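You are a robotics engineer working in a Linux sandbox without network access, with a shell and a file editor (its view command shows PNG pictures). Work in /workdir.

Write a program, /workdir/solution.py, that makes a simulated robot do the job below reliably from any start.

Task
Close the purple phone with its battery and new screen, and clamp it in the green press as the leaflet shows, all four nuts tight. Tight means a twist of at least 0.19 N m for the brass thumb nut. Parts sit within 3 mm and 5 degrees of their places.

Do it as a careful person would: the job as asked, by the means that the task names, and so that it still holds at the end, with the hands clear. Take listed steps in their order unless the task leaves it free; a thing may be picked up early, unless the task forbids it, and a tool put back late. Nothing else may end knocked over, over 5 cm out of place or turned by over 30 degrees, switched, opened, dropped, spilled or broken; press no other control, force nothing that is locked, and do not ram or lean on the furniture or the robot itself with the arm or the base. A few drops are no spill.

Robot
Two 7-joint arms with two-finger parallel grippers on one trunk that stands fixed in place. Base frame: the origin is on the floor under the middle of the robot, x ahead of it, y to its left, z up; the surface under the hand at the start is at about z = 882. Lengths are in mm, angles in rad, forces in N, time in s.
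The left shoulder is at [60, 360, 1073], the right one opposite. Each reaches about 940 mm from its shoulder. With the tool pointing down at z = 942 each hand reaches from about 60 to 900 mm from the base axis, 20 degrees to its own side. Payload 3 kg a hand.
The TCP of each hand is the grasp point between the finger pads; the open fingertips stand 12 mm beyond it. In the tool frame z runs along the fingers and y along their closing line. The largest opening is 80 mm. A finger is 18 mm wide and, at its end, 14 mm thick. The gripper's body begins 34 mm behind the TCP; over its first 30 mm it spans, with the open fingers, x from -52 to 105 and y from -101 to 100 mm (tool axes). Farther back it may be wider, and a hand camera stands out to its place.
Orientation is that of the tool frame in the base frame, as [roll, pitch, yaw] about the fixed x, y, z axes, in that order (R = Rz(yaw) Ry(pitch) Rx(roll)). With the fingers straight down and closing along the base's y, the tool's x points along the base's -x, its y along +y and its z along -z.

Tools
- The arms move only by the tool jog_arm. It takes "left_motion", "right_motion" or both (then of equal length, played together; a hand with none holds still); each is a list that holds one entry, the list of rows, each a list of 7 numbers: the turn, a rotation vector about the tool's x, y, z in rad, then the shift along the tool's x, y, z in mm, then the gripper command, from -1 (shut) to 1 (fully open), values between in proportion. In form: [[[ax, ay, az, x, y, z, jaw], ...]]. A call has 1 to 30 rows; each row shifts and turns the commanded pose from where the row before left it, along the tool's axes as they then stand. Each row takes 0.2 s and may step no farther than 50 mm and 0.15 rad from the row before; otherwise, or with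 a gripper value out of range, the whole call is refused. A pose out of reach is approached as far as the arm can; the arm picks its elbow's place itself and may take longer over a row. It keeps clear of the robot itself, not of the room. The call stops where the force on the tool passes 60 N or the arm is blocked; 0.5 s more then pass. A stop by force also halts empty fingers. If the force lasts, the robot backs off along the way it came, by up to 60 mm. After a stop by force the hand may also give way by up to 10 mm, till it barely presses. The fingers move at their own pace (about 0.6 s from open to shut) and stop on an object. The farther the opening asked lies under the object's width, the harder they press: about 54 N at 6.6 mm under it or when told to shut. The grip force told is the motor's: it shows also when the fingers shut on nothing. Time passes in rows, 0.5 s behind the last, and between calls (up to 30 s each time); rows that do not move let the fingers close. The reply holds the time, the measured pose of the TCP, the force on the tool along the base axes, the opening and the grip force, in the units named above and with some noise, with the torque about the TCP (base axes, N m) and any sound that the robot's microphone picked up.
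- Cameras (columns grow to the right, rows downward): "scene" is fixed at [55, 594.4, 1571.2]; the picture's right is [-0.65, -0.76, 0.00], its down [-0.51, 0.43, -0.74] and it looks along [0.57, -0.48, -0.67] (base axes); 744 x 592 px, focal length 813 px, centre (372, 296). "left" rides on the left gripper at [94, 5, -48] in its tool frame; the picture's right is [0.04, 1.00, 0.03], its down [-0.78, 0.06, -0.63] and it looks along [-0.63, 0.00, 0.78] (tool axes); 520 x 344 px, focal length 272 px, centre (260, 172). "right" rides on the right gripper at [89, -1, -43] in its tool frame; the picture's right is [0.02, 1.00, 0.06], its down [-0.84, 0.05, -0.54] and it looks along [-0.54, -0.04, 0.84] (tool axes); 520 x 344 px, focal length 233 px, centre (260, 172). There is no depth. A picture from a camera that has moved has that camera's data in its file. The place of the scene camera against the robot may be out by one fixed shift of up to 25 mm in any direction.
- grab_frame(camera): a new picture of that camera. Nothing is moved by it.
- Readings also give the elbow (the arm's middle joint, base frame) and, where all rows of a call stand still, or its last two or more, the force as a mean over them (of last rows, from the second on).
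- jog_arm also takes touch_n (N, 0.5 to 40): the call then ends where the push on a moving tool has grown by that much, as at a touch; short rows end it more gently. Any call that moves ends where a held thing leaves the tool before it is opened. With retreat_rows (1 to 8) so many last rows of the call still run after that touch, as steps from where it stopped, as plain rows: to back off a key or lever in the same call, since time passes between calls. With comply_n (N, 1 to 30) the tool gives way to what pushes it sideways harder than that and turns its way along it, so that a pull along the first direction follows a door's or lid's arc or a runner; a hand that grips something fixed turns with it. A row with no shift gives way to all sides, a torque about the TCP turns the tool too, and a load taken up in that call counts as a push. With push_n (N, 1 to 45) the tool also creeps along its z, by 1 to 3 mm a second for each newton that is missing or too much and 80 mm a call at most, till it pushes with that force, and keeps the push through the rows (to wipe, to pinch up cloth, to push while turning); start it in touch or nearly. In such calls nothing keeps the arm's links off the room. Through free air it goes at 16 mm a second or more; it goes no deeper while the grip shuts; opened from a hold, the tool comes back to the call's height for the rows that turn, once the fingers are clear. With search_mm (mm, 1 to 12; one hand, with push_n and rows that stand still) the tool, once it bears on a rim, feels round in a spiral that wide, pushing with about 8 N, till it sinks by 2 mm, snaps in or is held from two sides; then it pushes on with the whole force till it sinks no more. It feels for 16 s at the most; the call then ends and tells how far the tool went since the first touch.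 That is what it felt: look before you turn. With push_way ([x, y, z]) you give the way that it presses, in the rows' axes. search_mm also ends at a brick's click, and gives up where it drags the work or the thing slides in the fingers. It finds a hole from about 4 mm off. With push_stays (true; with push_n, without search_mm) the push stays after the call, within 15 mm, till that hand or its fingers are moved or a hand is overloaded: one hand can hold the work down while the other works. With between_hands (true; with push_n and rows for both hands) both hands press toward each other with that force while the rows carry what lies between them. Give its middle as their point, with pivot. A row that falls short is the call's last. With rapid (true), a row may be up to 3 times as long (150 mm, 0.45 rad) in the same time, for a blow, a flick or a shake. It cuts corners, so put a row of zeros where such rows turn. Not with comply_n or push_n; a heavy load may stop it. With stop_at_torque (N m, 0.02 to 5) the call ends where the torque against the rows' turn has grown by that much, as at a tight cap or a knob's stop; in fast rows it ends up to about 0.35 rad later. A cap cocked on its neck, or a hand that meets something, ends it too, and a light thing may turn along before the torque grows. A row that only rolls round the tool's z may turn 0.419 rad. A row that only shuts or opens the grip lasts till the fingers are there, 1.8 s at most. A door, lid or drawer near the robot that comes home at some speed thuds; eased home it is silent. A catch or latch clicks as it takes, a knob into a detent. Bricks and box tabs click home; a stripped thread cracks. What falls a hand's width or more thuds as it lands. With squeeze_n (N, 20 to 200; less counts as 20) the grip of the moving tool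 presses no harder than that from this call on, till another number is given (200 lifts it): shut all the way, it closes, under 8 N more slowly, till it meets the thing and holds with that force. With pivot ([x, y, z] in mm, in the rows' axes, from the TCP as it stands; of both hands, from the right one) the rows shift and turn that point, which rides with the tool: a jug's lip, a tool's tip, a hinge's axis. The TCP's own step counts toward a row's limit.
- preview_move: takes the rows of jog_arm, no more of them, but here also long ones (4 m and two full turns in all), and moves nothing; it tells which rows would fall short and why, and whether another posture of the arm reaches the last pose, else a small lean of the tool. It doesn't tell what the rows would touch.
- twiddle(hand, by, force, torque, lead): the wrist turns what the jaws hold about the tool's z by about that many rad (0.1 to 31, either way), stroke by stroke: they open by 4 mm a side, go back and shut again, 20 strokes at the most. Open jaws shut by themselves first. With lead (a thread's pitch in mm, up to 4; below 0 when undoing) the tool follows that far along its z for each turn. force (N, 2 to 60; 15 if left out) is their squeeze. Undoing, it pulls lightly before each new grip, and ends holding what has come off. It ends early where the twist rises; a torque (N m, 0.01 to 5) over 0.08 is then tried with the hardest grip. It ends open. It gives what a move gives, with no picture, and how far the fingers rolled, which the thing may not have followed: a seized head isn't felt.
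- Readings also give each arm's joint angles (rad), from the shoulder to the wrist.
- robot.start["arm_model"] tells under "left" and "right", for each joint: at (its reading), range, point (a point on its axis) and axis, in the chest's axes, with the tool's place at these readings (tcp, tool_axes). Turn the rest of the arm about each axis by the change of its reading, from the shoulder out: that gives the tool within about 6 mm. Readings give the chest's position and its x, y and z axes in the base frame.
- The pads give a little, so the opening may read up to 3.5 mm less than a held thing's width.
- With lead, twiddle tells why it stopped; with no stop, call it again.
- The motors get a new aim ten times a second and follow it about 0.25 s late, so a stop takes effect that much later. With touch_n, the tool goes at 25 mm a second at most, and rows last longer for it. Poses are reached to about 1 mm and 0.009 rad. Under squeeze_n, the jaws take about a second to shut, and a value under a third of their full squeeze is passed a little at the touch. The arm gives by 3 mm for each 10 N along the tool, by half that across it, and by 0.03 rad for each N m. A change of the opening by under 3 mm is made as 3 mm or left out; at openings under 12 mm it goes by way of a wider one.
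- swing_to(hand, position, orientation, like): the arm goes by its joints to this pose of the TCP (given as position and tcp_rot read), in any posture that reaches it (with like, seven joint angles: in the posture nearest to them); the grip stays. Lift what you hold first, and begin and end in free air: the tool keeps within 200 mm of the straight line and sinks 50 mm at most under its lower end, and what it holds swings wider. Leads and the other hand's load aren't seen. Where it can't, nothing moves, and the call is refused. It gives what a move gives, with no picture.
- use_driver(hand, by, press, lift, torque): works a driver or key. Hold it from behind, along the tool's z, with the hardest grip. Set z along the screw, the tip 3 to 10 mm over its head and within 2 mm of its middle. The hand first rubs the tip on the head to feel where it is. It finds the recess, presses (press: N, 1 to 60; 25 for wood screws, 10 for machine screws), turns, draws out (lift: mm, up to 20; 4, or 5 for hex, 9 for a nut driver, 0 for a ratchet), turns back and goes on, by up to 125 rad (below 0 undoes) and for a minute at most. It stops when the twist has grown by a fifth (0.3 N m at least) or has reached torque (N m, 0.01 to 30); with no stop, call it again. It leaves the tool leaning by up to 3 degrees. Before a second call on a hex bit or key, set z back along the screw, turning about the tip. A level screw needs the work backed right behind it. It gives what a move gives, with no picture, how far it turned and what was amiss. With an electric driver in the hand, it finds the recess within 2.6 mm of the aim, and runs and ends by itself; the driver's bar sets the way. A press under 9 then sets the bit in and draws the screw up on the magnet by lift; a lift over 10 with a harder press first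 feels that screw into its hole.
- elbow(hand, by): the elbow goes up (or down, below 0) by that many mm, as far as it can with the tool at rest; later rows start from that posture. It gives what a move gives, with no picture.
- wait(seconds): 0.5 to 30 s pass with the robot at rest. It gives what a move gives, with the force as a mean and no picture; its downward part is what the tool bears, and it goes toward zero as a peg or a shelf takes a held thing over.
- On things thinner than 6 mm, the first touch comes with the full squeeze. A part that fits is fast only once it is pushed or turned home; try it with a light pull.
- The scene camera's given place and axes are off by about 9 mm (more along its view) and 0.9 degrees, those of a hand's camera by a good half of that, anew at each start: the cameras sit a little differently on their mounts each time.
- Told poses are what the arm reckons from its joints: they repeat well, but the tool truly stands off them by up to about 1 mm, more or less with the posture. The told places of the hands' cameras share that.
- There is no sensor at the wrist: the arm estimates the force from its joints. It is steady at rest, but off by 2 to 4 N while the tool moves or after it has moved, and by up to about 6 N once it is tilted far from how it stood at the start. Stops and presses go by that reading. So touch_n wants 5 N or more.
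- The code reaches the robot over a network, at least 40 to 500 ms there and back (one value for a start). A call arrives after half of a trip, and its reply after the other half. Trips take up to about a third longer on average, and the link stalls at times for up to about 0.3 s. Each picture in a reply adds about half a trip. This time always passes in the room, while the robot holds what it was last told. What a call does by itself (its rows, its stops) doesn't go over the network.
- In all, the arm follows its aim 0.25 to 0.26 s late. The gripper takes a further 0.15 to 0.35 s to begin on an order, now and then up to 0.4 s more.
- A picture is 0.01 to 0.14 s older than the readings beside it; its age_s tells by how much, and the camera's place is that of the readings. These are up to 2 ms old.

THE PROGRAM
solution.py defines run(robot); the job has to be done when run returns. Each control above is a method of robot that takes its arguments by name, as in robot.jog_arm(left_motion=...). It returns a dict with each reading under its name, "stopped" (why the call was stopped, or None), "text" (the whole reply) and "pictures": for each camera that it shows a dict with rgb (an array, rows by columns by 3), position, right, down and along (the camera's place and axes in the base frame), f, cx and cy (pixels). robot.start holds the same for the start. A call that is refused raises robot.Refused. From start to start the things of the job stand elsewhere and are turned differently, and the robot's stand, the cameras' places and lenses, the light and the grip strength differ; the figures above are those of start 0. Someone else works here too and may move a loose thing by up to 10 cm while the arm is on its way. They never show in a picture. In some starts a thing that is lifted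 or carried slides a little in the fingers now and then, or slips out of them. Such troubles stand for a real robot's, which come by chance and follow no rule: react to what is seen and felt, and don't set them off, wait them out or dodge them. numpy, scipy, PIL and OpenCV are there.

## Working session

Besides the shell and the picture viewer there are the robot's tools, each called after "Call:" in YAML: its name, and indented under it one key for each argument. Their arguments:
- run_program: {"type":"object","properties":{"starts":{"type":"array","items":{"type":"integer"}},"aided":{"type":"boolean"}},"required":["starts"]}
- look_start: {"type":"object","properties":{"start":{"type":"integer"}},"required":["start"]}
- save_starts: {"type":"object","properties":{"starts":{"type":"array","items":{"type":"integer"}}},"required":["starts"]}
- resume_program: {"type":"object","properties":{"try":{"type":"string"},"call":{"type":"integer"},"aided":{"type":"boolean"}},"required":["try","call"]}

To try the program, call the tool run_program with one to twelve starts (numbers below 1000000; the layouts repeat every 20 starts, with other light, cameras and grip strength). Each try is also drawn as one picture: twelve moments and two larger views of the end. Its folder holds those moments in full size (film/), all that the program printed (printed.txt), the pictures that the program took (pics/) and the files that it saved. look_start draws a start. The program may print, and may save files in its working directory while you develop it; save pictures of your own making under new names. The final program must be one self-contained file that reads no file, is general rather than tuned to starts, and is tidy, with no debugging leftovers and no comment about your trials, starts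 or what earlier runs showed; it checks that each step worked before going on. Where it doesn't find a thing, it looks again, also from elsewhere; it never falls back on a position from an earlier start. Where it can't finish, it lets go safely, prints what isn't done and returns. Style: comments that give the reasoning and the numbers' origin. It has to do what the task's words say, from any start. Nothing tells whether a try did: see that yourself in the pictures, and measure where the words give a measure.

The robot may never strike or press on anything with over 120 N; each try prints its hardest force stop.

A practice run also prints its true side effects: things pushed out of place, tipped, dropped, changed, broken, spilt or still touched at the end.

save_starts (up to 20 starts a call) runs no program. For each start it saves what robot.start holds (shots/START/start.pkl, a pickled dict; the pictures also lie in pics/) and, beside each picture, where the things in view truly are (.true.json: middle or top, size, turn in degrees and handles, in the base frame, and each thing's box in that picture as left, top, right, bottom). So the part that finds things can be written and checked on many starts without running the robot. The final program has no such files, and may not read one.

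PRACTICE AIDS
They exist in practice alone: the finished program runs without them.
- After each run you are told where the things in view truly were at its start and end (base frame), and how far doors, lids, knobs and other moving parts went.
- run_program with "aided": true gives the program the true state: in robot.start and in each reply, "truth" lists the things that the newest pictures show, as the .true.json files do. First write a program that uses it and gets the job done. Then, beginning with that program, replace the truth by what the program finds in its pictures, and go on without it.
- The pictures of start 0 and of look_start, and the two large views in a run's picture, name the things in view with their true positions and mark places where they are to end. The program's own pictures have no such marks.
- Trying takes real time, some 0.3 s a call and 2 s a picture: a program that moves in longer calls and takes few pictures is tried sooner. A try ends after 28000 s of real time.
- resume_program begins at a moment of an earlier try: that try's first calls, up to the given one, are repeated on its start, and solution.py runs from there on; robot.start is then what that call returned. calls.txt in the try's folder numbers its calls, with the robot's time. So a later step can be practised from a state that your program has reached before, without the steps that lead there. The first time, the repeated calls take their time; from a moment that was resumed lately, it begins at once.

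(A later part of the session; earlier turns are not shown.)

View /workdir/tmp/b.png

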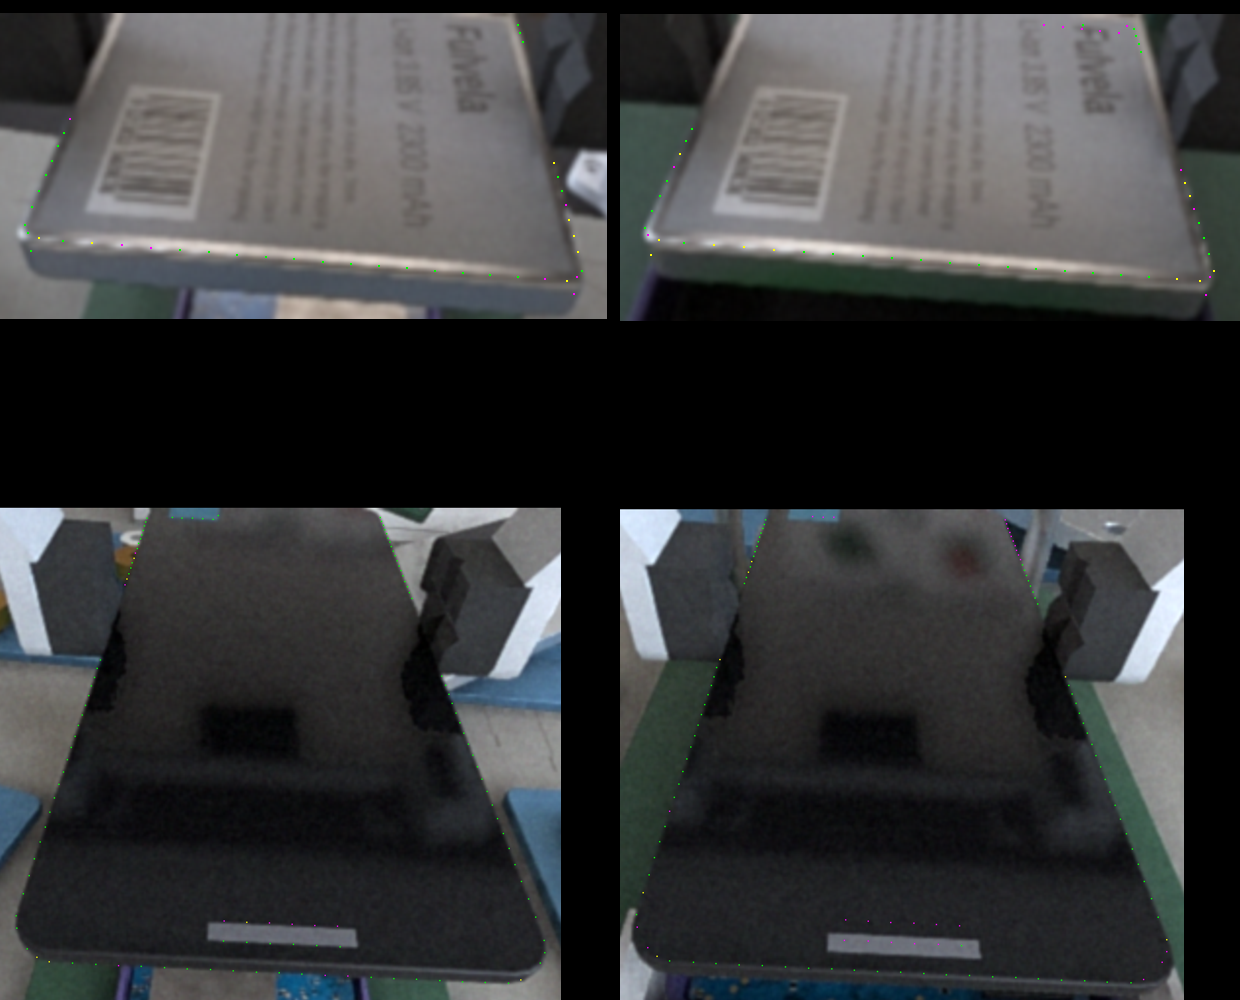

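View /workdir/tmp/a.png

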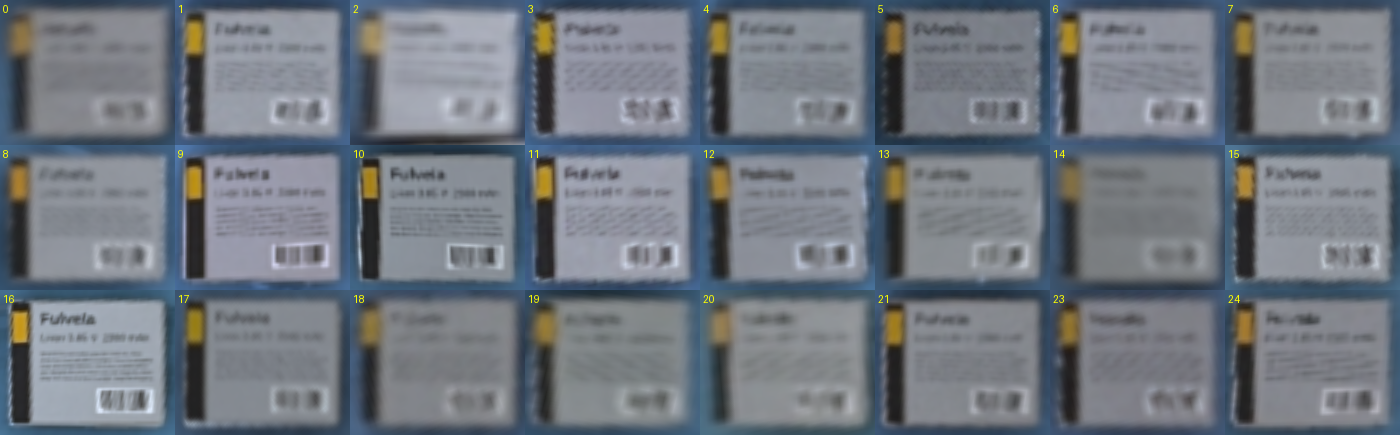

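```bash
cd /workdir && ls && wc -l src/*.py dev/*.py && cat src/10_head.py src/20_models.py
```

```text
build.py
dev
pics
runs
shots
solution.py
src
start0
tmp
   83 src/10_head.py
  195 src/20_models.py
  342 src/30_vision.py
  122 src/40_arm.py
  396 src/50_job.py
   36 dev/ba.py
   34 dev/base0.py
   13 dev/base1.py
   11 dev/ed.py
   21 dev/geo.py
   26 dev/meas.py
   14 dev/mont.py
    3 dev/nuts.py
   51 dev/off.py
   41 dev/pfit.py
   24 dev/replay.py
   16 dev/t1.py
   11 dev/t10.py
   21 dev/t2.py
   24 dev/t3.py
   37 dev/t4.py
   14 dev/t5.py
   14 dev/t6.py
   23 dev/t7.py
    8 dev/t8.py
   12 dev/t9.py
   52 dev/wrap.py
    5 dev/x_two.py
 1649 total
"""Closes the phone and clamps it in the screen press, in the leaflet's order.

Pad, phone, battery, screen, pad, pressure plate, four spacers, four thumb nuts.
The phone's green board and the screen's blue tab go to the press's yellow mark,
the battery's gold contact toward the phone's blue board.

The fits are about half a millimetre, while the told place of a hand camera is
off by 5 mm. So each hand first calibrates its camera on the press. After that
a thing is found by its colours and measured by fitting the edges of its model:
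before the grip, in the hand just over its place, and after it is let go.

Poses are 4 x 4 matrices; lengths are in mm, angles in rad.
"""
import cv2
import numpy as np
from scipy.spatial.transform import Rotation


class Trouble(Exception):
    """A step that did not work out; the text says what was amiss."""


# ---------------------------------------------------------------- geometry

UP = np.array([0.0, 0.0, 1.0])


def shift(x=0.0, y=0.0, z=0.0):
    pose = np.eye(4)
    pose[:3, 3] = x, y, z
    return pose


def turn(x=0.0, y=0.0, z=0.0):
    pose = np.eye(4)
    pose[:3, :3] = Rotation.from_rotvec([x, y, z]).as_matrix()
    return pose


def from_step(step):
    """The pose for a shift and a rotation vector (six numbers)."""
    return shift(*step[:3]) @ turn(*step[3:])


def step_between(start, end):
    """The shift and rotation vector from one pose to another, in the first one's axes."""
    relative = np.linalg.inv(start) @ end
    return np.r_[relative[:3, 3], Rotation.from_matrix(relative[:3, :3]).as_rotvec()]


def outward(pose, points):
    """Points given in the pose's frame, in the frame that the pose is given in."""
    return np.asarray(points) @ pose[:3, :3].T + pose[:3, 3]


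def inward(pose, points):
    return (np.asarray(points) - pose[:3, 3]) @ pose[:3, :3]


def unit(vectors):
    return vectors / (np.linalg.norm(vectors, axis=-1, keepdims=True) + 1e-9)


def wrap(angle, period=2 * np.pi):
    return (angle + period / 2) % period - period / 2


def heading(pose):
    """The turn about the vertical, read from the y axis, so that it suits things and tools alike."""
    return np.arctan2(-pose[0, 1], pose[1, 1])


def tilt(pose):
    return np.arccos(min(1.0, abs(pose[2, 2])))


def level_distance(one, other):
    return np.linalg.norm(one[:2, 3] - other[:2, 3])


DOWN = turn(y=np.pi)  # the tool with its fingers straight down, at heading 0


# ------------------------------------------------------------------ models
# Sizes were measured in calibrated close views and are those of a kit whose
# press is 176 mm long; all parts of a kit share one scale, found at run time.
# A model's origin is the middle of its underside, x runs along its length.

# Which way the colour (red, green, blue) changes when an edge is crossed inward.
ANY, DARKER, LIGHTER = (0, 0, 0), (-1, -1, -1), (1, 0.7, 0.4)
REDDER, YELLOWER, BRASSIER = (1, -0.5, -0.5), (1, 0.5, -0.3), (0.8, 0.1, -0.7)
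BLUER, GREENER, PURPLER = (0, 0.6, 1), (0, 1, 0), (0.3, -1, 0.7)


def outline(length, width, corner, spacing=2.5):
    """Points and outward normals round a rectangle with round corners (or a circle)."""
    points, normals = [], []
    half = np.array([length / 2 - corner, width / 2 - corner, 0])
    for quarter in range(4):
        normal, along = turn(z=quarter * np.pi / 2)[:3, :2].T
        side = 2 * abs(along @ half)
        count = int(side / spacing)
        for place in (np.arange(count) - (count - 1) / 2) * spacing:
            points.append(normal * (half + corner) + along * place)
            normals.append(normal)
        count = int(np.ceil(min(corner, 3 + 0.4 * corner)))
        for angle in (np.arange(count) + 0.5) * np.pi / 2 / max(count, 1):
            radial = normal * np.cos(angle) + along * np.sin(angle)
            points.append((normal + along) * half + radial * corner)
            normals.append(radial)
    return np.array(points), np.array(normals)


class Model:
    """A thing's solids (which hide and obstruct), edges (to measure it) and colours (to find it)."""

    def __init__(self, name, length, width, height, symmetry):
        self.name, self.length, self.width, self.height = name, length, width, height
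        self.symmetry = symmetry  # the turn after which it looks the same; 0 if it is round
        self.solids, self.patches = [], []
        self.edges = np.zeros((0, 15))

    def _add_edges(self, points, tangents, faces, least, bevel, tint):
        """An edge shows where the normal of its sight plane is within acos(least) of `faces`."""
        columns = [points, tangents, faces, [least], [bevel], unit(np.array(tint, float)), [len(self.solids) - 1]]
        rows = np.hstack([np.broadcast_to(c, (len(points), np.shape(c)[-1])) for c in columns])
        self.edges = np.vstack([self.edges, rows])

    def block(self, x, y, length, width, low, high, corner=0.0, bevel=0.0, tint=ANY, rims=(-1, 1)):
        """An upright block, seen by its silhouette; `rims` tells which of its lower and upper rim show."""
        middle = np.array([x, y, (low + high) / 2])
        half = np.array([length, width, high - low]) / 2
        self.solids.append((middle, half, corner))
        points, normals = outline(length, width, corner)
        heights = np.outer(np.arange(1.5 + bevel - half[2], half[2] - 1 - bevel, 2.0), UP)
        for way in (1, -1):
            for rim in rims:
                axis = middle + points - normals * bevel + UP * rim * (half[2] - bevel)
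                self._add_edges(axis, way * np.cross(UP, normals), unit(normals + rim * UP), 0.707, bevel, tint)
            for signs in np.array([[1, 1, 0], [1, -1, 0], [-1, 1, 0], [-1, -1, 0]]):
                self._add_edges(middle + signs * (half - corner) + heights, way * UP, unit(signs), 0.707, corner, tint)

    def mark(self, x, y, length, width, height, corner=0.0, tint=ANY, sunk=False):
        """The border of a flat patch or of a hole, seen from above; if it is sunk, only its far side shows."""
        points, normals = outline(length, width, corner)
        faces, least = (unit(normals + UP), 0.6) if sunk else (normals, 0.15)
        self._add_edges(points + [x, y, height], np.cross(UP, normals), faces, least, 0, tint)

    def paint(self, colour, weight, x, y, length, width, height, corner=0.0, band=None):
        """A patch (or a band inside its border) that has this colour, or lacks it if the weight is negative."""
        grid = (np.outer(np.arange(1, 3000), [0.754878, 0.569840]) % 1 - 0.5) * [length, width]  # an even scatter
        depth = -rounded_distance(grid, np.array([length, width]) / 2, corner)
        grid = grid[(depth > 0) & (depth < (band or np.inf))][:100]
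        self.patches.append((colour, weight, np.c_[grid + [x, y], np.full(len(grid), height)]))


def rounded_distance(points, half, corner):
    """Signed distance in the plane from a rectangle with round corners."""
    beyond = np.abs(points) - half + corner
    return np.linalg.norm(np.maximum(beyond, 0), axis=-1) + np.minimum(beyond.max(-1), 0) - corner


BASE_TOP, STUD_TOP = 14.0, 59.2
STUDS = np.array([[-72.0, 43.0], [72.0, -43.0], [-72.0, -43.0], [72.0, 43.0]])  # crosswise
BAY_MIDDLE, BAY_FLOOR = 10.5, 2.8  # the battery's bay in the phone
HANDLE_WIDTH, HANDLE_TOP = 19.8, 34.0


def press_model():
    model = Model("press", 176, 112, BASE_TOP, 2 * np.pi)
    model.block(0, 0, 175.8, 111.5, 0, BASE_TOP, corner=6.2, bevel=1.0, tint=DARKER, rims=(1,))
    model.mark(79.55, 0, 11.4, 48.4, 13.8, tint=YELLOWER)
    for x, y in STUDS:
        model.block(np.sign(x) * 68.54, np.sign(y) * 26.04, 4.24, 16.2, BASE_TOP, 33, tint=LIGHTER, rims=(-1,))
        model.block(np.sign(x) * 62.56, np.sign(y) * 32.02, 16.2, 4.24, BASE_TOP, 33, tint=LIGHTER, rims=(-1,))
        model.block(x, y, 7.45, 7.45, 26, 44, corner=3.72, rims=())
        model.block(x, y, 8, 8, 44, STUD_TOP, corner=4, bevel=1.2, rims=(1,))
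    model.paint("green", 0.5, 0, 0, 174, 110, BASE_TOP, band=18)
    model.paint("green", -0.5, 0, 0, 204, 140, BASE_TOP, band=8)
    model.paint("green", 0.2, 0, 0, 100, 60, BASE_TOP)
    model.paint("yellow", 0.3, 79.5, 0, 9, 30, BASE_TOP)
    return model


def pad_model():
    model = Model("pad", 132, 59, 6, np.pi)
    model.block(0, 0, 132.3, 59.2, 0, 6, corner=4.9, bevel=1.0, tint=REDDER)
    model.paint("red", 1, 0, 0, 132, 59, 6)
    model.paint("red", -0.8, 0, 0, 150, 77, 6, band=6)
    return model


def phone_model():
    model = Model("phone", 132, 59, 7.6, 2 * np.pi)
    model.block(0, 0, 132.25, 59.25, 0.4, 7.6, corner=5.4, bevel=0.2, tint=PURPLER)
    model.mark(0, 0, 129.25, 56.05, 7.6, corner=3.7, tint=DARKER, sunk=True)  # inside of the rim
    model.mark(-43.05, 0, 40.75, 53.7, 4.8, corner=2, tint=BLUER, sunk=True)  # the two boards
    model.mark(53.85, 0, 19.35, 53.7, 5.8, corner=2, tint=GREENER, sunk=True)
    model.mark(-41.05, 7.0, 22.05, 30.25, 6.15, tint=LIGHTER)  # the shield on the blue board
    model.paint("purple", 0.25, 0, 0, 132, 59, 8, band=2)
    model.paint("dark", 0.3, BAY_MIDDLE, 0, 62, 50, 5)
    model.paint("green", 0.3, 54, 0, 18, 52, 5)
    model.paint("pale", 0.15, -41.8, 7.3, 21, 29, 6)
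    return model


def battery_model():
    model = Model("battery", 62, 50, 4, 2 * np.pi)
    model.block(0, 0, 62, 50, 0, 3.8, corner=2.3, rims=())  # its sides mirror the ground and do not show
    model.mark(0, 0, 61.25, 50.0, 3.6, corner=2.3)
    model.mark(-26.85, 0, 7.3, 47.7, 4.0, tint=DARKER)  # the black strip and the gold contact on it
    model.mark(-26.9, 13.95, 5.6, 12.4, 4.2, tint=YELLOWER)
    model.paint("pale", 0.3, 4, 0, 52, 48, 4)
    model.paint("dark", 0.35, -26.5, -8, 6, 30, 4)
    model.paint("yellow", 0.35, -26.5, 13.9, 5, 12, 4)
    model.paint("yellow", -0.5, -26.5, 13.9, 19, 26, 4, band=4)
    model.paint("dark", -0.5, 4, 0, 50, 46, 4)
    return model


def screen_model():
    model = Model("screen", 131.6, 58.4, 3, 2 * np.pi)
    model.block(0, 0, 131.65, 58.4, 0, 3, corner=4.9, bevel=0.4, tint=DARKER)
    model.mark(58.05, 18.1, 12.5, 12.6, 3, tint=BLUER)  # the tab
    model.mark(-62.55, 0, 2.5, 16.6, 3.1, tint=LIGHTER)  # the earpiece
    model.paint("dark", 0.45, 0, 0, 130, 57, 2.4)
    model.paint("dark", -0.4, 0, 0, 148, 75, 2.4, band=5)
    model.paint("blue", 0.3, 57.7, 18.6, 11, 11, 2.4)
    model.paint("dark", 0.25, 57.7, -10, 14, 36, 2.4)
    model.paint("blue", -0.5, -8, 0, 112, 55, 2.4)
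    return model


def plate_model():
    model = Model("pressure plate", 168, 108, 8, np.pi)
    model.block(0, 0, 168.1, 108.2, 0.3, 7.7, corner=1.3, bevel=0.3)
    for x, y in STUDS:
        model.mark(x, y, 9.5, 9.5, 7.7, corner=4.75)
    model.block(0, 0, 63.5, HANDLE_WIDTH, 7.7, HANDLE_TOP, corner=3.2, bevel=3.2, tint=DARKER)
    model.paint("pale", 0.5, 0, 0, 166, 106, 8, band=22)
    model.paint("pale", -0.15, 0, 0, 186, 126, 8, band=7)
    model.paint("dark", 0.25, 0, 0, 58, 18, HANDLE_TOP)
    model.paint("dark", 0.25, 0, 0, 58, 18, 10)
    return model


def spacer_model():
    model = Model("spacer", 20, 20, 8, 0)
    model.block(0, 0, 20.2, 20.2, 0, 8, corner=10.1, tint=LIGHTER)
    model.mark(0, 0, 8.7, 8.7, 8, corner=4.35, tint=DARKER)
    model.paint("white", 1.9, 0, 0, 19, 19, 8, corner=9.5, band=4.5)  # the weights sum to 0: only contrast counts
    model.paint("white", -0.7, 0, 0, 6, 6, 8, corner=3)
    model.paint("white", -1.2, 0, 0, 35, 35, 5, corner=17.5, band=4)
    return model


def nut_model():
    model = Model("nut", 27.6, 27.6, 14, 0)  # twelve-sided: 28 over the corners, 27 over the flats
    model.block(0, 0, 27.4, 27.4, 4.5, 14, corner=13.7, tint=BRASSIER)  # the head; it stands on a narrower collar
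    model.mark(0, 0, 8.2, 8.2, 14, corner=4.1, tint=DARKER)
    model.paint("yellow", 1, 0, 0, 26, 26, 14, corner=13, band=8)
    model.paint("yellow", -1, 0, 0, 48, 48, 9, corner=24, band=4)
    return model


PRESS, PAD, PHONE, BATTERY = press_model(), pad_model(), phone_model(), battery_model()
SCREEN, PLATE, SPACER, NUT = screen_model(), plate_model(), spacer_model(), nut_model()
KIT = {PRESS: 1, PAD: 2, PHONE: 1, SCREEN: 1, PLATE: 1, BATTERY: 1, NUT: 4, SPACER: 4}


class Thing:
    """One part, with the pose in which it was last seen."""

    def __init__(self, model, pose):
        self.model, self.pose = model, pose
        self.loose = True  # neither in a hand nor in the press
```

```bash
cd /workdir && cat src/30_vision.py
```

```text
# ------------------------------------------------------------------ seeing

FINGERTIP = 12.0  # beyond the TCP


def hand_solids(opening):
    """Camera, body, cable box and fingers in the tool frame, from the robot's description."""
    boxes = [([95, 0, -60], [22, 22, 24]), ([0, 0, -64], [28, 101, 30]), ([-40, 0, -58], [12, 25, 22])]
    for side in (1, -1):
        boxes.append(([0, side * (opening / 2 + 7), 2], [9.5, 7, 10]))
        boxes.append(([0, side * (opening / 2 + 14), -21], [11, 14, 13]))
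    return [(np.array(middle, float), np.array(half, float), 0.0) for middle, half in boxes]


def ramp(value, low, high):
    return np.clip((value - low) / (high - low), 0, 1)


class Eye:
    """What has been learnt about one camera."""

    def __init__(self):
        self.error = np.eye(4)  # its true pose in the frame of its told pose
        self.grey = None  # the colour in which it shows the bench


class Shot:
    """One picture, with colours relative to the bench's, and the hand that took it."""

    def __init__(self, picture, eye, tool, opening, bias=np.eye(4)):
        self.eye, self.tool, self.opening = eye, tool, opening
        self.told = np.eye(4)
        self.told[:3] = np.stack([picture[key] for key in ("right", "down", "along", "position")], axis=1)
        self.told = bias @ self.told
        self.focal = picture["f"]
        self.centre = np.array([picture["cx"], picture["cy"]]) - 0.5  # pixel 0 spans 0 to 1
        rgb = cv2.GaussianBlur(np.asarray(picture["rgb"], np.float32), (0, 0), 0.6)
        if eye.grey is None:
            eye.grey = self._bench_colour(rgb)
        self.rgb = rgb / eye.grey
        self.sway = np.zeros(6)  # the arm's own error in this posture, while several shots are fitted together
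        self._colours = None

    @staticmethod
    def _bench_colour(rgb):
        """Most of a wide view is bench, wall and paper: the commonest hue is grey under this light."""
        pixels = rgb.reshape(-1, 3)[::7] + 1
        pixels = pixels[pixels.sum(1) > np.percentile(pixels.sum(1), 40)]
        hues = pixels / pixels.sum(1, keepdims=True)
        spread = np.linalg.norm(hues - np.median(hues, axis=0), axis=1)
        return np.median(pixels[spread < np.median(spread)], axis=0)

    @property
    def camera(self):
        return self.told @ self.eye.error @ from_step(self.sway)

    def pixels(self, points):
        seen = inward(self.camera, points)
        return self.centre + self.focal * seen[..., :2] / np.maximum(seen[..., 2:], 1)

    def inside(self, pixels, margin):
        return np.all((pixels > margin) & (pixels < np.array(self.rgb.shape[1::-1]) - 1 - margin), axis=-1)

    def shows(self, points):
        """Which points are in the picture and not behind the hand."""
        seen = self.inside(self.pixels(points), 3)
        seen[seen] = ~hidden_by(hand_solids(self.opening)[1:], inward(self.tool, points[seen]),
                                inward(self.tool, self.camera[:3, 3]), 1.0).any(1)
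        return seen

    def colour(self, name):
        """For each pixel, from 0 to 1, how clearly it has the named colour."""
        if self._colours is None:
            red, green, blue = np.moveaxis(self.rgb, -1, 0)
            most, least = self.rgb.max(-1), self.rgb.min(-1)
            size = most + 0.15  # keeps the grain of dark pixels from passing for a hue
            neutral = ramp((most - least) / size, 0.36, 0.22)
            self._colours = {
                "red": ramp((red - green) / size, 0.3, 0.45) * ramp((green - blue) / size, 0.2, 0.1),
                "yellow": ramp((np.minimum(red, green) - blue) / size, 0.12, 0.24),
                "green": ramp((green - np.maximum(red, 0.92 * blue)) / size, 0.05, 0.13)
                * ramp((green - blue) / size, 0.0, 0.05),
                "blue": ramp((np.minimum(blue, 1.25 * green) - red) / size, 0.15, 0.28)
                * ramp((blue - green) / size, -0.06, 0.0),
                "purple": ramp((np.minimum(1.15 * red, blue) - green) / size, 0.03, 0.12)
                * ramp((blue - green) / size, 0.08, 0.16),
                "dark": ramp(most, 0.7, 0.5) * ramp((most - least) / size, 0.3, 0.18),
                "pale": neutral * ramp(most, 0.55, 0.75),
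                "white": ramp(np.log(least + 0.1), np.log(0.3), np.log(2.0)),
            }
        return self._colours[name]


def sample(image, pixels, outside=cv2.BORDER_REPLICATE):
    pixels = np.ascontiguousarray(pixels, np.float32)
    return cv2.remap(image, pixels, None, cv2.INTER_LINEAR, borderMode=outside)


def hidden_by(solids, points, viewpoint, grow):
    """For each point and solid: does the solid's box cut the line from the point to the viewpoint?"""
    middles = np.array([middle for middle, _, _ in solids])
    halves = np.array([half for _, half, _ in solids]) + grow
    ways = unit(viewpoint - points)[:, None] + 1e-9
    one, other = (middles - halves - points[:, None]) / ways, (middles + halves - points[:, None]) / ways
    enter, leave = np.minimum(one, other).max(-1), np.maximum(one, other).min(-1)
    return (leave > np.maximum(enter, 1.5)) & (enter < np.linalg.norm(viewpoint - points, axis=1)[:, None])


# How far a pose may be off, along and about the thing's own x, y and z.
LYING = np.array([15, 15, 6, 0.002, 0.002, 0.3])
ANYHOW = np.array([15, 15, 15, 0.4, 0.4, 0.4])
SWAY = np.array([0.25] * 3 + [0.001] * 3)  # a told tool pose is true to about 1 mm at worst
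MOUNT = np.array([5, 5, 12, 0.012, 0.012, 0.012])  # a hand camera's told place; it is worst along the view
# How far an edge is sought (pixels), round by round.
WIDE, NARROW = (14, 10, 7, 5, 3.5, 2.5, 2), (6, 4, 3, 2, 2)
LEAFLET_GAP, LEAFLET_LEAN = 15.0, 0.4  # the leaflet leans back from just behind the long mat


class Scene:
    """The things found so far, and the means to find and measure them."""

    def __init__(self):
        self.scale, self.scale_doubt = 0.97, 0.05  # until the press is measured
        self.things = []
        self.bench = 880.0  # the height of its top: as the task tells it, until the press is measured
        self.back = shift(x=1000)  # on the far edge of the long mat, with x toward the leaflet

    def solids(self, thing):
        return [(middle * self.scale, half * self.scale, corner * self.scale)
                for middle, half, corner in thing.model.solids]

    def _in_sight(self, thing, shot, points):
        """Which of the thing's points are in the picture, and neither behind the hand nor behind another thing."""
        seen = shot.shows(points)
        for other in self.things:
            if other is not thing and level_distance(other.pose, thing.pose) < 160:
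                viewpoint = inward(other.pose, shot.camera[:3, 3])
                seen[seen] = ~hidden_by(self.solids(other), inward(other.pose, points[seen]), viewpoint, 0).any(1)
        return seen

    def _visible_edges(self, thing, shot):
        """The model's edge points that this shot shows, with their tangents, normals and tints."""
        axis, tangent, faces, least, bevel, tint, owner = np.split(thing.model.edges, [3, 6, 9, 10, 11, 14], axis=1)
        viewpoint = shot.camera[:3, 3]
        normal = unit(np.cross(tangent, inward(thing.pose, viewpoint) - axis * self.scale))
        local = (axis + bevel * normal) * self.scale
        keep = np.flatnonzero((normal * faces).sum(1) > least[:, 0])
        keep = keep[self._in_sight(thing, shot, outward(thing.pose, local[keep]))]
        own = hidden_by(self.solids(thing), local[keep] + 0.6 * normal[keep], inward(thing.pose, viewpoint), 0)
        own[np.arange(len(keep)), owner[keep, 0].astype(int)] = False
        keep = keep[~own.any(1)]
        return local[keep], tangent[keep], normal[keep], tint[keep]

    def _match_edges(self, thing, shot, reach):
        """Seeks each visible edge across its run. Gives its point, the way sought and the miss (NaN: none found)."""
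        local, tangent, normal, tint = self._visible_edges(thing, shot)
        if not len(local):
            return local, np.zeros((0, 2)), np.zeros(0)
        pixels, ahead, outside = (shot.pixels(outward(thing.pose, local + d)) for d in (0, tangent, normal))
        along = unit(ahead - pixels)
        across = along[:, ::-1] * [1, -1]
        across *= np.sign((across * (outside - pixels)).sum(1, keepdims=True))
        offsets = np.arange(-reach - 1, reach + 1.1, 0.5)
        line = pixels[:, None] + offsets[:, None] * across[:, None]
        profile = sum(sample(shot.rgb, line + side * along[:, None]) for side in (-1, 0, 1)) / 3
        change = profile[:, :-2] - profile[:, 2:]
        strength = np.where(tint.any(1)[:, None], (change * tint[:, None]).sum(2), np.linalg.norm(change, axis=2))
        before, here, after = strength[:, :-2], strength[:, 1:-1], strength[:, 2:]
        offsets = offsets[2:-2]
        # Grain makes steps of up to 0.03 of the bench's brightness per pixel.
        merit = here * ((here >= before) & (here > after) & (here > 0.035)) * np.exp(-2 * (offsets / reach) ** 2)
        best = np.arange(len(local)), merit.argmax(1)
        bend = np.minimum(before[best] - 2 * here[best] + after[best], -1e-6)
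        miss = offsets[best[1]] + 0.25 * (before[best] - after[best]) / bend
        return local, across, np.where(merit[best] > 0, miss, np.nan)

    def _edge_equations(self, thing, shot, reach):
        """The misses, and how they change with the thing's pose, the camera's pose and the scale."""
        local, across, miss = self._match_edges(thing, shot, reach)
        found = np.isfinite(miss)
        local, across, miss = local[found], across[found], miss[found]
        relative = np.linalg.inv(shot.camera) @ thing.pose
        seen = outward(relative, local)
        slope = np.c_[across, -(across * seen[:, :2]).sum(1) / seen[:, 2]] * shot.focal / seen[:, 2:]
        own = slope @ relative[:3, :3]
        return miss, np.c_[own, np.cross(local, own)], -np.c_[slope, np.cross(seen, slope)], (own * local).sum(1)

    def fit(self, thing, shots, doubt, reaches=WIDE, calibrate=False):
        """Moves the thing's pose onto the edges in the shots; `calibrate` also fits the camera's mount and the scale.

        Unknowns: the pose (6), the mount (6), the scale (1), and each shot's sway (6 each).
        Returns the share of the visible edges that lie within a pixel of the model.
        """
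        eye, first = shots[0].eye, thing.pose
        fixed = 1e-6
        doubts = np.r_[doubt[:5], doubt[5] if thing.model.symmetry else fixed,
                       np.r_[MOUNT, self.scale_doubt] if calibrate else [fixed] * 7,
                       np.tile(SWAY if len(shots) > 1 else [fixed] * 6, len(shots))]
        for reach in reaches:
            rows, misses = [], []
            for index, shot in enumerate(shots):
                miss, by_pose, by_camera, by_scale = self._edge_equations(thing, shot, reach)
                row = np.zeros((len(miss), len(doubts)))
                row[:, :13] = np.c_[by_pose, by_camera, by_scale]
                row[:, 13 + 6 * index:19 + 6 * index] = by_camera
                rows.append(row * doubts)
                misses.append(miss)
            rows, misses = np.vstack(rows), np.concatenate(misses)
            strain = np.r_[step_between(first, thing.pose), step_between(np.eye(4), eye.error) * calibrate, 0,
                           np.concatenate([shot.sway for shot in shots])] / doubts
            step = np.zeros(len(doubts))
            for spread in np.array([1, 0.5, 0.3, 0.25]) * reach:  # Cauchy weights shed the wrong matches
                weighted = rows.T / (1 + ((misses - rows @ step) / spread) ** 2) ** 2
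                step = np.linalg.solve(weighted @ rows + np.eye(len(doubts)), weighted @ misses - strain)
            step *= doubts
            thing.pose = thing.pose @ from_step(step[:6])
            if calibrate:
                eye.error = eye.error @ from_step(step[6:12])
                self.scale *= 1 + step[12]
            for index, shot in enumerate(shots):
                shot.sway = shot.sway + step[13 + 6 * index:19 + 6 * index]
        share = self.edge_share(thing, shots)
        for shot in shots:
            shot.sway = np.zeros(6)
        return share

    def edge_share(self, thing, shots):
        misses = np.concatenate([self._match_edges(thing, shot, 2)[2] for shot in shots])
        return np.sum(np.abs(misses) < 1) / max(len(misses), 10)

    def colour_match(self, thing, shot):
        """How well the colours at the thing's pose suit it (1 at best), and the share of it that is in sight."""
        match, sight = 0.0, []
        for colour, weight, points in thing.model.patches:
            points = outward(thing.pose, points * self.scale)
            seen = self._in_sight(thing, shot, points)
            if seen.any():
                match += weight * sample(shot.colour(colour), shot.pixels(points[seen])[None]).mean()
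            if weight > 0:
                sight.append(seen.mean())
        return match, min(sight)

    def candidates(self, model, shot, foot, count):
        """The likeliest poses at this height: the model's colour patches are slid over a plan view of the shot."""
        cell = np.clip(model.length / 35, 1.5, 3.5)
        camera = shot.camera[:3, 3]
        radius = 1.7 * (camera[2] - foot)  # flatter views than 30 degrees tell too little
        ticks = np.arange(-radius, radius, cell)
        grid = np.stack(np.meshgrid(camera[0] + ticks, camera[1] + ticks, [foot], indexing="ij"), -1)[:, :, 0]
        seen = shot.shows(grid.reshape(-1, 3)).reshape(grid.shape[:2]) & (inward(self.back, grid)[..., 0] < 45)
        if not seen.any():
            return []
        left, top, columns, rows = cv2.boundingRect(seen.astype(np.uint8))
        grid, seen = grid[top:top + rows, left:left + columns], seen[top:top + rows, left:left + columns]
        border = int(np.hypot(model.length + 30, model.width + 30) / 2 / cell) + 4
        headings = np.arange(0, model.symmetry, 0.12) if model.symmetry else [0.0]
        scores = np.zeros((len(headings), rows, columns), np.float32)
        for colour, weight, points in model.patches:
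            points = points[:24 if model.symmetry else None] * self.scale
            layer = sample(shot.colour(colour), shot.pixels(grid + UP * points[0, 2]))
            layer *= weight / len(points)
            layer[~seen] = unseen = layer[seen].mean()
            layer = np.pad(layer, border, constant_values=unseen)
            for score, angle in zip(scores, headings):
                for row, column, _ in np.rint(outward(turn(z=angle), points) / cell).astype(int) + border:
                    score += layer[row:row + rows, column:column + columns]
        best, poses = scores.max(0) * seen * (inward(self.back, grid)[..., 0] < LEAFLET_GAP), []
        while len(poses) < count and best.max() > 0.2:
            row, column = np.unravel_index(best.argmax(), best.shape)
            if self.clearance(grid[row, column][None] + UP * model.height / 2) > min(model.width / 4, 8):
                poses.append(shift(*grid[row, column]) @ turn(z=headings[scores[:, row, column].argmax()]))
            best[np.linalg.norm(grid - grid[row, column], axis=-1) < 0.8 * model.width] = 0
        return poses

    def confirm(self, thing, shot, doubt=LYING, reaches=WIDE):
        """Measures the thing anew. If its edges and colours are not there, its pose stays as it was."""
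        before = thing.pose
        share = self.fit(thing, [shot], doubt, reaches)
        match, sight = self.colour_match(thing, shot)
        there = share > 0.5 and share * min(match, 1) > 0.4 and sight > 0.4
        note("  confirm", thing.model.name, there, share, match, sight, thing.pose, level=0 if there else 1)
        if not there:
            thing.pose = before
        return there

    def missing(self, model):
        return KIT[model] - sum(thing.model is model for thing in self.things)

    def refresh(self, shot):
        """Forgets the loose things that the shot shows to be gone, and looks in it for those that are missing."""
        for thing in [thing for thing in self.things if thing.loose]:
            match, sight = self.colour_match(thing, shot)
            if sight > 0.9 and match < 0.5 and not self.confirm(thing, shot):
                note("  gone", thing.model.name, thing.pose, match)
                self.things.remove(thing)
        for model in KIT:
            if self.missing(model):
                self.find(model, shot)

    def find(self, model, shot):
        # The flat parts lie on 12 mm pedestals, the small ones on a 5 mm mat or beside it.
        foot = self.bench + (0 if model is PRESS else 11 if model.symmetry else 4)
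        for pose in self.candidates(model, shot, foot, self.missing(model) + 2):
            thing = Thing(model, pose)
            if self.missing(model) and self.confirm(thing, shot, reaches=WIDE if model.symmetry else NARROW):
                if self.clearance(outward(thing.pose, [UP * model.height / 2])) > 2:
                    self.things.append(thing)

    def find_back(self, press, shots):
        """Finds the far edge of the long mat: the longest straight run of blue that ends away from the press."""
        grid = outward(press.pose, np.moveaxis(np.mgrid[100:450:2, -550:300:2, 5:6], 0, -1)[:, :, 0])
        points = []
        for shot in shots:
            seen = shot.shows(grid.reshape(-1, 3)).reshape(grid.shape[:2])
            blue = sample(shot.colour("blue"), shot.pixels(grid)) > 0.5
            points.append(grid[:-1][blue[:-1] & ~blue[1:] & seen[1:]])
        points, most = np.vstack(points), 75  # 150 mm at least
        for angle in heading(press.pose) + np.arange(-0.5, 0.5, 0.01):
            counts, bounds = np.histogram(inward(turn(z=angle), points)[:, 0], np.arange(0, 1200, 2))
            counts = np.convolve(counts, np.ones(3), "same")
            if counts.max() > most:
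                most, self.back = counts.max(), turn(z=angle) @ shift(x=bounds[counts.argmax()] + 1)
        note("back", self.back, most, inward(self.back, press.pose[:3, 3]))

    def clearance(self, points, but=None):
        """The least distance of the points from the known things, which count as reaching down to the bench."""
        least = np.inf
        for thing in self.things:
            if thing is not but:
                local = inward(thing.pose, points)
                local = local[np.linalg.norm(local, axis=1) < thing.model.length * 0.7 + 30]
                for middle, half, corner in self.solids(thing) if len(local) else ():
                    beside = rounded_distance(local[:, :2] - middle[:2], half[:2], corner)
                    least = min(least, np.maximum(beside, local[:, 2] - middle[2] - half[2]).min())
        return least

    def room(self, points):
        """The least distance of the points from the leaflet."""
        local = inward(self.back, points) - [LEAFLET_GAP, 0, self.bench]
        return (local @ [-np.cos(LEAFLET_LEAN), 0, np.sin(LEAFLET_LEAN)]).min()
```

```bash
cd /workdir && cat src/40_arm.py
```

```text
# ------------------------------------------------------------------ moving

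ROW_SHIFT, ROW_TURN, ROW_ROLL = 45.0, 0.14, 0.41  # just under what one row may do


class Arm:
    """One arm with its hand and camera."""

    def __init__(self, robot, side):
        self.robot, self.side, self.reply = robot, side, robot.start
        joints = robot.start["arm_model"][side]
        self.shoulder = shift(*np.add(robot.start["chest position"], joints["point"][0]))
        # The last joint's range, as the tool's heading less the arm's bearing.
        self.wrist_way = -np.sign(np.dot(joints["axis"][6], joints["tool_axes"][2]))
        self.twist_range = np.sort(self.wrist_way * np.array(joints["range"][6]))
        self.eye = Eye()
        self.bias = np.eye(4)  # carries this arm's told poses into the frame that both arms share
        self.opening = 80.0  # as last asked
        self.aim = self.pose  # rows start from the commanded pose, which is not told and so is reckoned here

    def reading(self, name):
        return np.asarray(self.reply[f"{self.side}_{name}"], float)

    @property
    def pose(self):
        rotation = Rotation.from_euler("xyz", self.reading("tcp_rot")).as_rotvec()
        return self.bias @ from_step(np.r_[self.reading("position"), rotation])

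    @property
    def width(self):
        return float(self.reading("gripper_width"))

    def bearing(self, pose):
        x, y = pose[:2, 3] - self.shoulder[:2, 3]
        return np.arctan2(y, x)

    def twist(self, pose):
        """About where the wrist stands when the tool has this pose."""
        middle = self.twist_range.mean()
        return middle + wrap(heading(pose) - self.bearing(pose) - middle)

    def wrist_room(self, pose):
        return np.ptp(self.twist_range) / 2 - abs(self.twist(pose) - self.twist_range.mean())

    def reach_room(self, pose):
        """How much farther the arm could stretch. Its links, from arm_model: 719 mm to the wrist, 88 across, 207."""
        x, y, z = inward(pose, self.shoulder[:3, 3])
        return 719 - np.hypot(np.hypot(x, y) - 88, z + 207)

    def within_reach(self, pose):
        while self.reach_room(pose) < 20:
            pose = shift(*5 * unit(self.shoulder[:2, 3] - pose[:2, 3])) @ pose
        return pose

    def look(self):
        picture = self.robot.grab_frame(camera=self.side)["pictures"][self.side]
        return Shot(picture, self.eye, self.pose, self.width, self.bias)

    def line(self, start, end, stride=ROW_SHIFT):
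        """One pose for each row of a straight move. The hand turns the way that the wrist can."""
        swing = self.twist(end) + self.bearing(end) - self.twist(start) - self.bearing(start)
        lean = step_between(turn(z=swing) @ start, end)[3:]
        travel = end[:3, 3] - start[:3, 3]
        count = int(max(np.linalg.norm(travel) / stride, (abs(swing) + np.linalg.norm(lean)) / ROW_TURN)) + 1
        return [shift(*start[:3, 3] + part * travel) @ turn(z=part * swing) @ shift(*-start[:3, 3]) @ start
                @ turn(*part * lean) for part in np.arange(1, count + 1) / count]

    def play(self, path, **options):
        """Runs through the poses, a row for each. Returns why the robot stopped early, or None."""
        for first in range(0, len(path), 30):
            poses = [self.aim] + path[first:first + 30]
            steps = [step_between(start, end) for start, end in zip(poses, poses[1:])]
            rows = [np.r_[step[3:], step[:3], self.opening / 40 - 1].tolist() for step in steps]
            self.reply = self.robot.jog_arm(**{f"{self.side}_motion": [rows]}, **options)
            self.aim = poses[-1]
            if self.reply["stopped"]:
                self.aim = self.pose
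                return self.reply["stopped"]
        return None

    def go(self, *waypoints, stride=ROW_SHIFT):
        """Moves through free air."""
        path = []
        for start, end in zip((self.aim,) + waypoints, waypoints):
            path += self.line(start, end, stride) + [end]  # the row at rest lets the lagging arm catch up
        travel = np.linalg.norm(path[-1][:3, 3] - self.aim[:3, 3])
        stopped = self.play(path)
        miss = step_between(self.aim, self.pose)
        note("  go", self.side, self.aim, miss[:3], miss[3:] * 1000, level=1)
        if stopped or np.linalg.norm(miss[:3]) > 8 or np.linalg.norm(miss[3:]) > 0.06:
            self.aim = self.pose
            raise Trouble(f"the {self.side} arm did not get where it was sent ({stopped or 'it fell short'})")
        # A move lands 0.3 mm off by chance, while the reckoning drifts with the way gone.
        self.aim = self.aim @ from_step(miss * np.repeat([min(0.3 + travel / 200, 0.85), 0.3], 3))

    def feel(self, *waypoints, force, stride=5.0):
        """Moves slowly and stops at a touch. Returns how far short of the last waypoint the tool stands."""
        path = []
        for start, end in zip((self.aim,) + waypoints, waypoints):
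            path += self.line(start, end, stride)
        if self.play(path, touch_n=force):
            # The commanded pose is left on the line, as far along as the tool got.
            way = unit(end[:3, 3] - start[:3, 3])
            self.aim = shift(*way * (way @ (self.pose[:3, 3] - end[:3, 3]))) @ end
        return unit(end[:3, 3] - start[:3, 3]) @ (end[:3, 3] - self.pose[:3, 3])

    def set_jaws(self, opening, **options):
        self.opening = opening
        self.play([self.aim], **options)

    def roll(self, angle, sink=0.0, stride=ROW_ROLL, **options):
        """Turns about the tool's own axis, clockwise as seen from above, and sinks along it meanwhile."""
        count = int(abs(angle) / stride) + 1
        return self.play([self.aim @ shift(z=part * sink) @ turn(z=part * angle)
                          for part in np.arange(1, count + 1) / count], **options)

    @property
    def wrist(self):
        """The wrist's true twist."""
        return self.wrist_way * self.reading("joint angles")[6]
```

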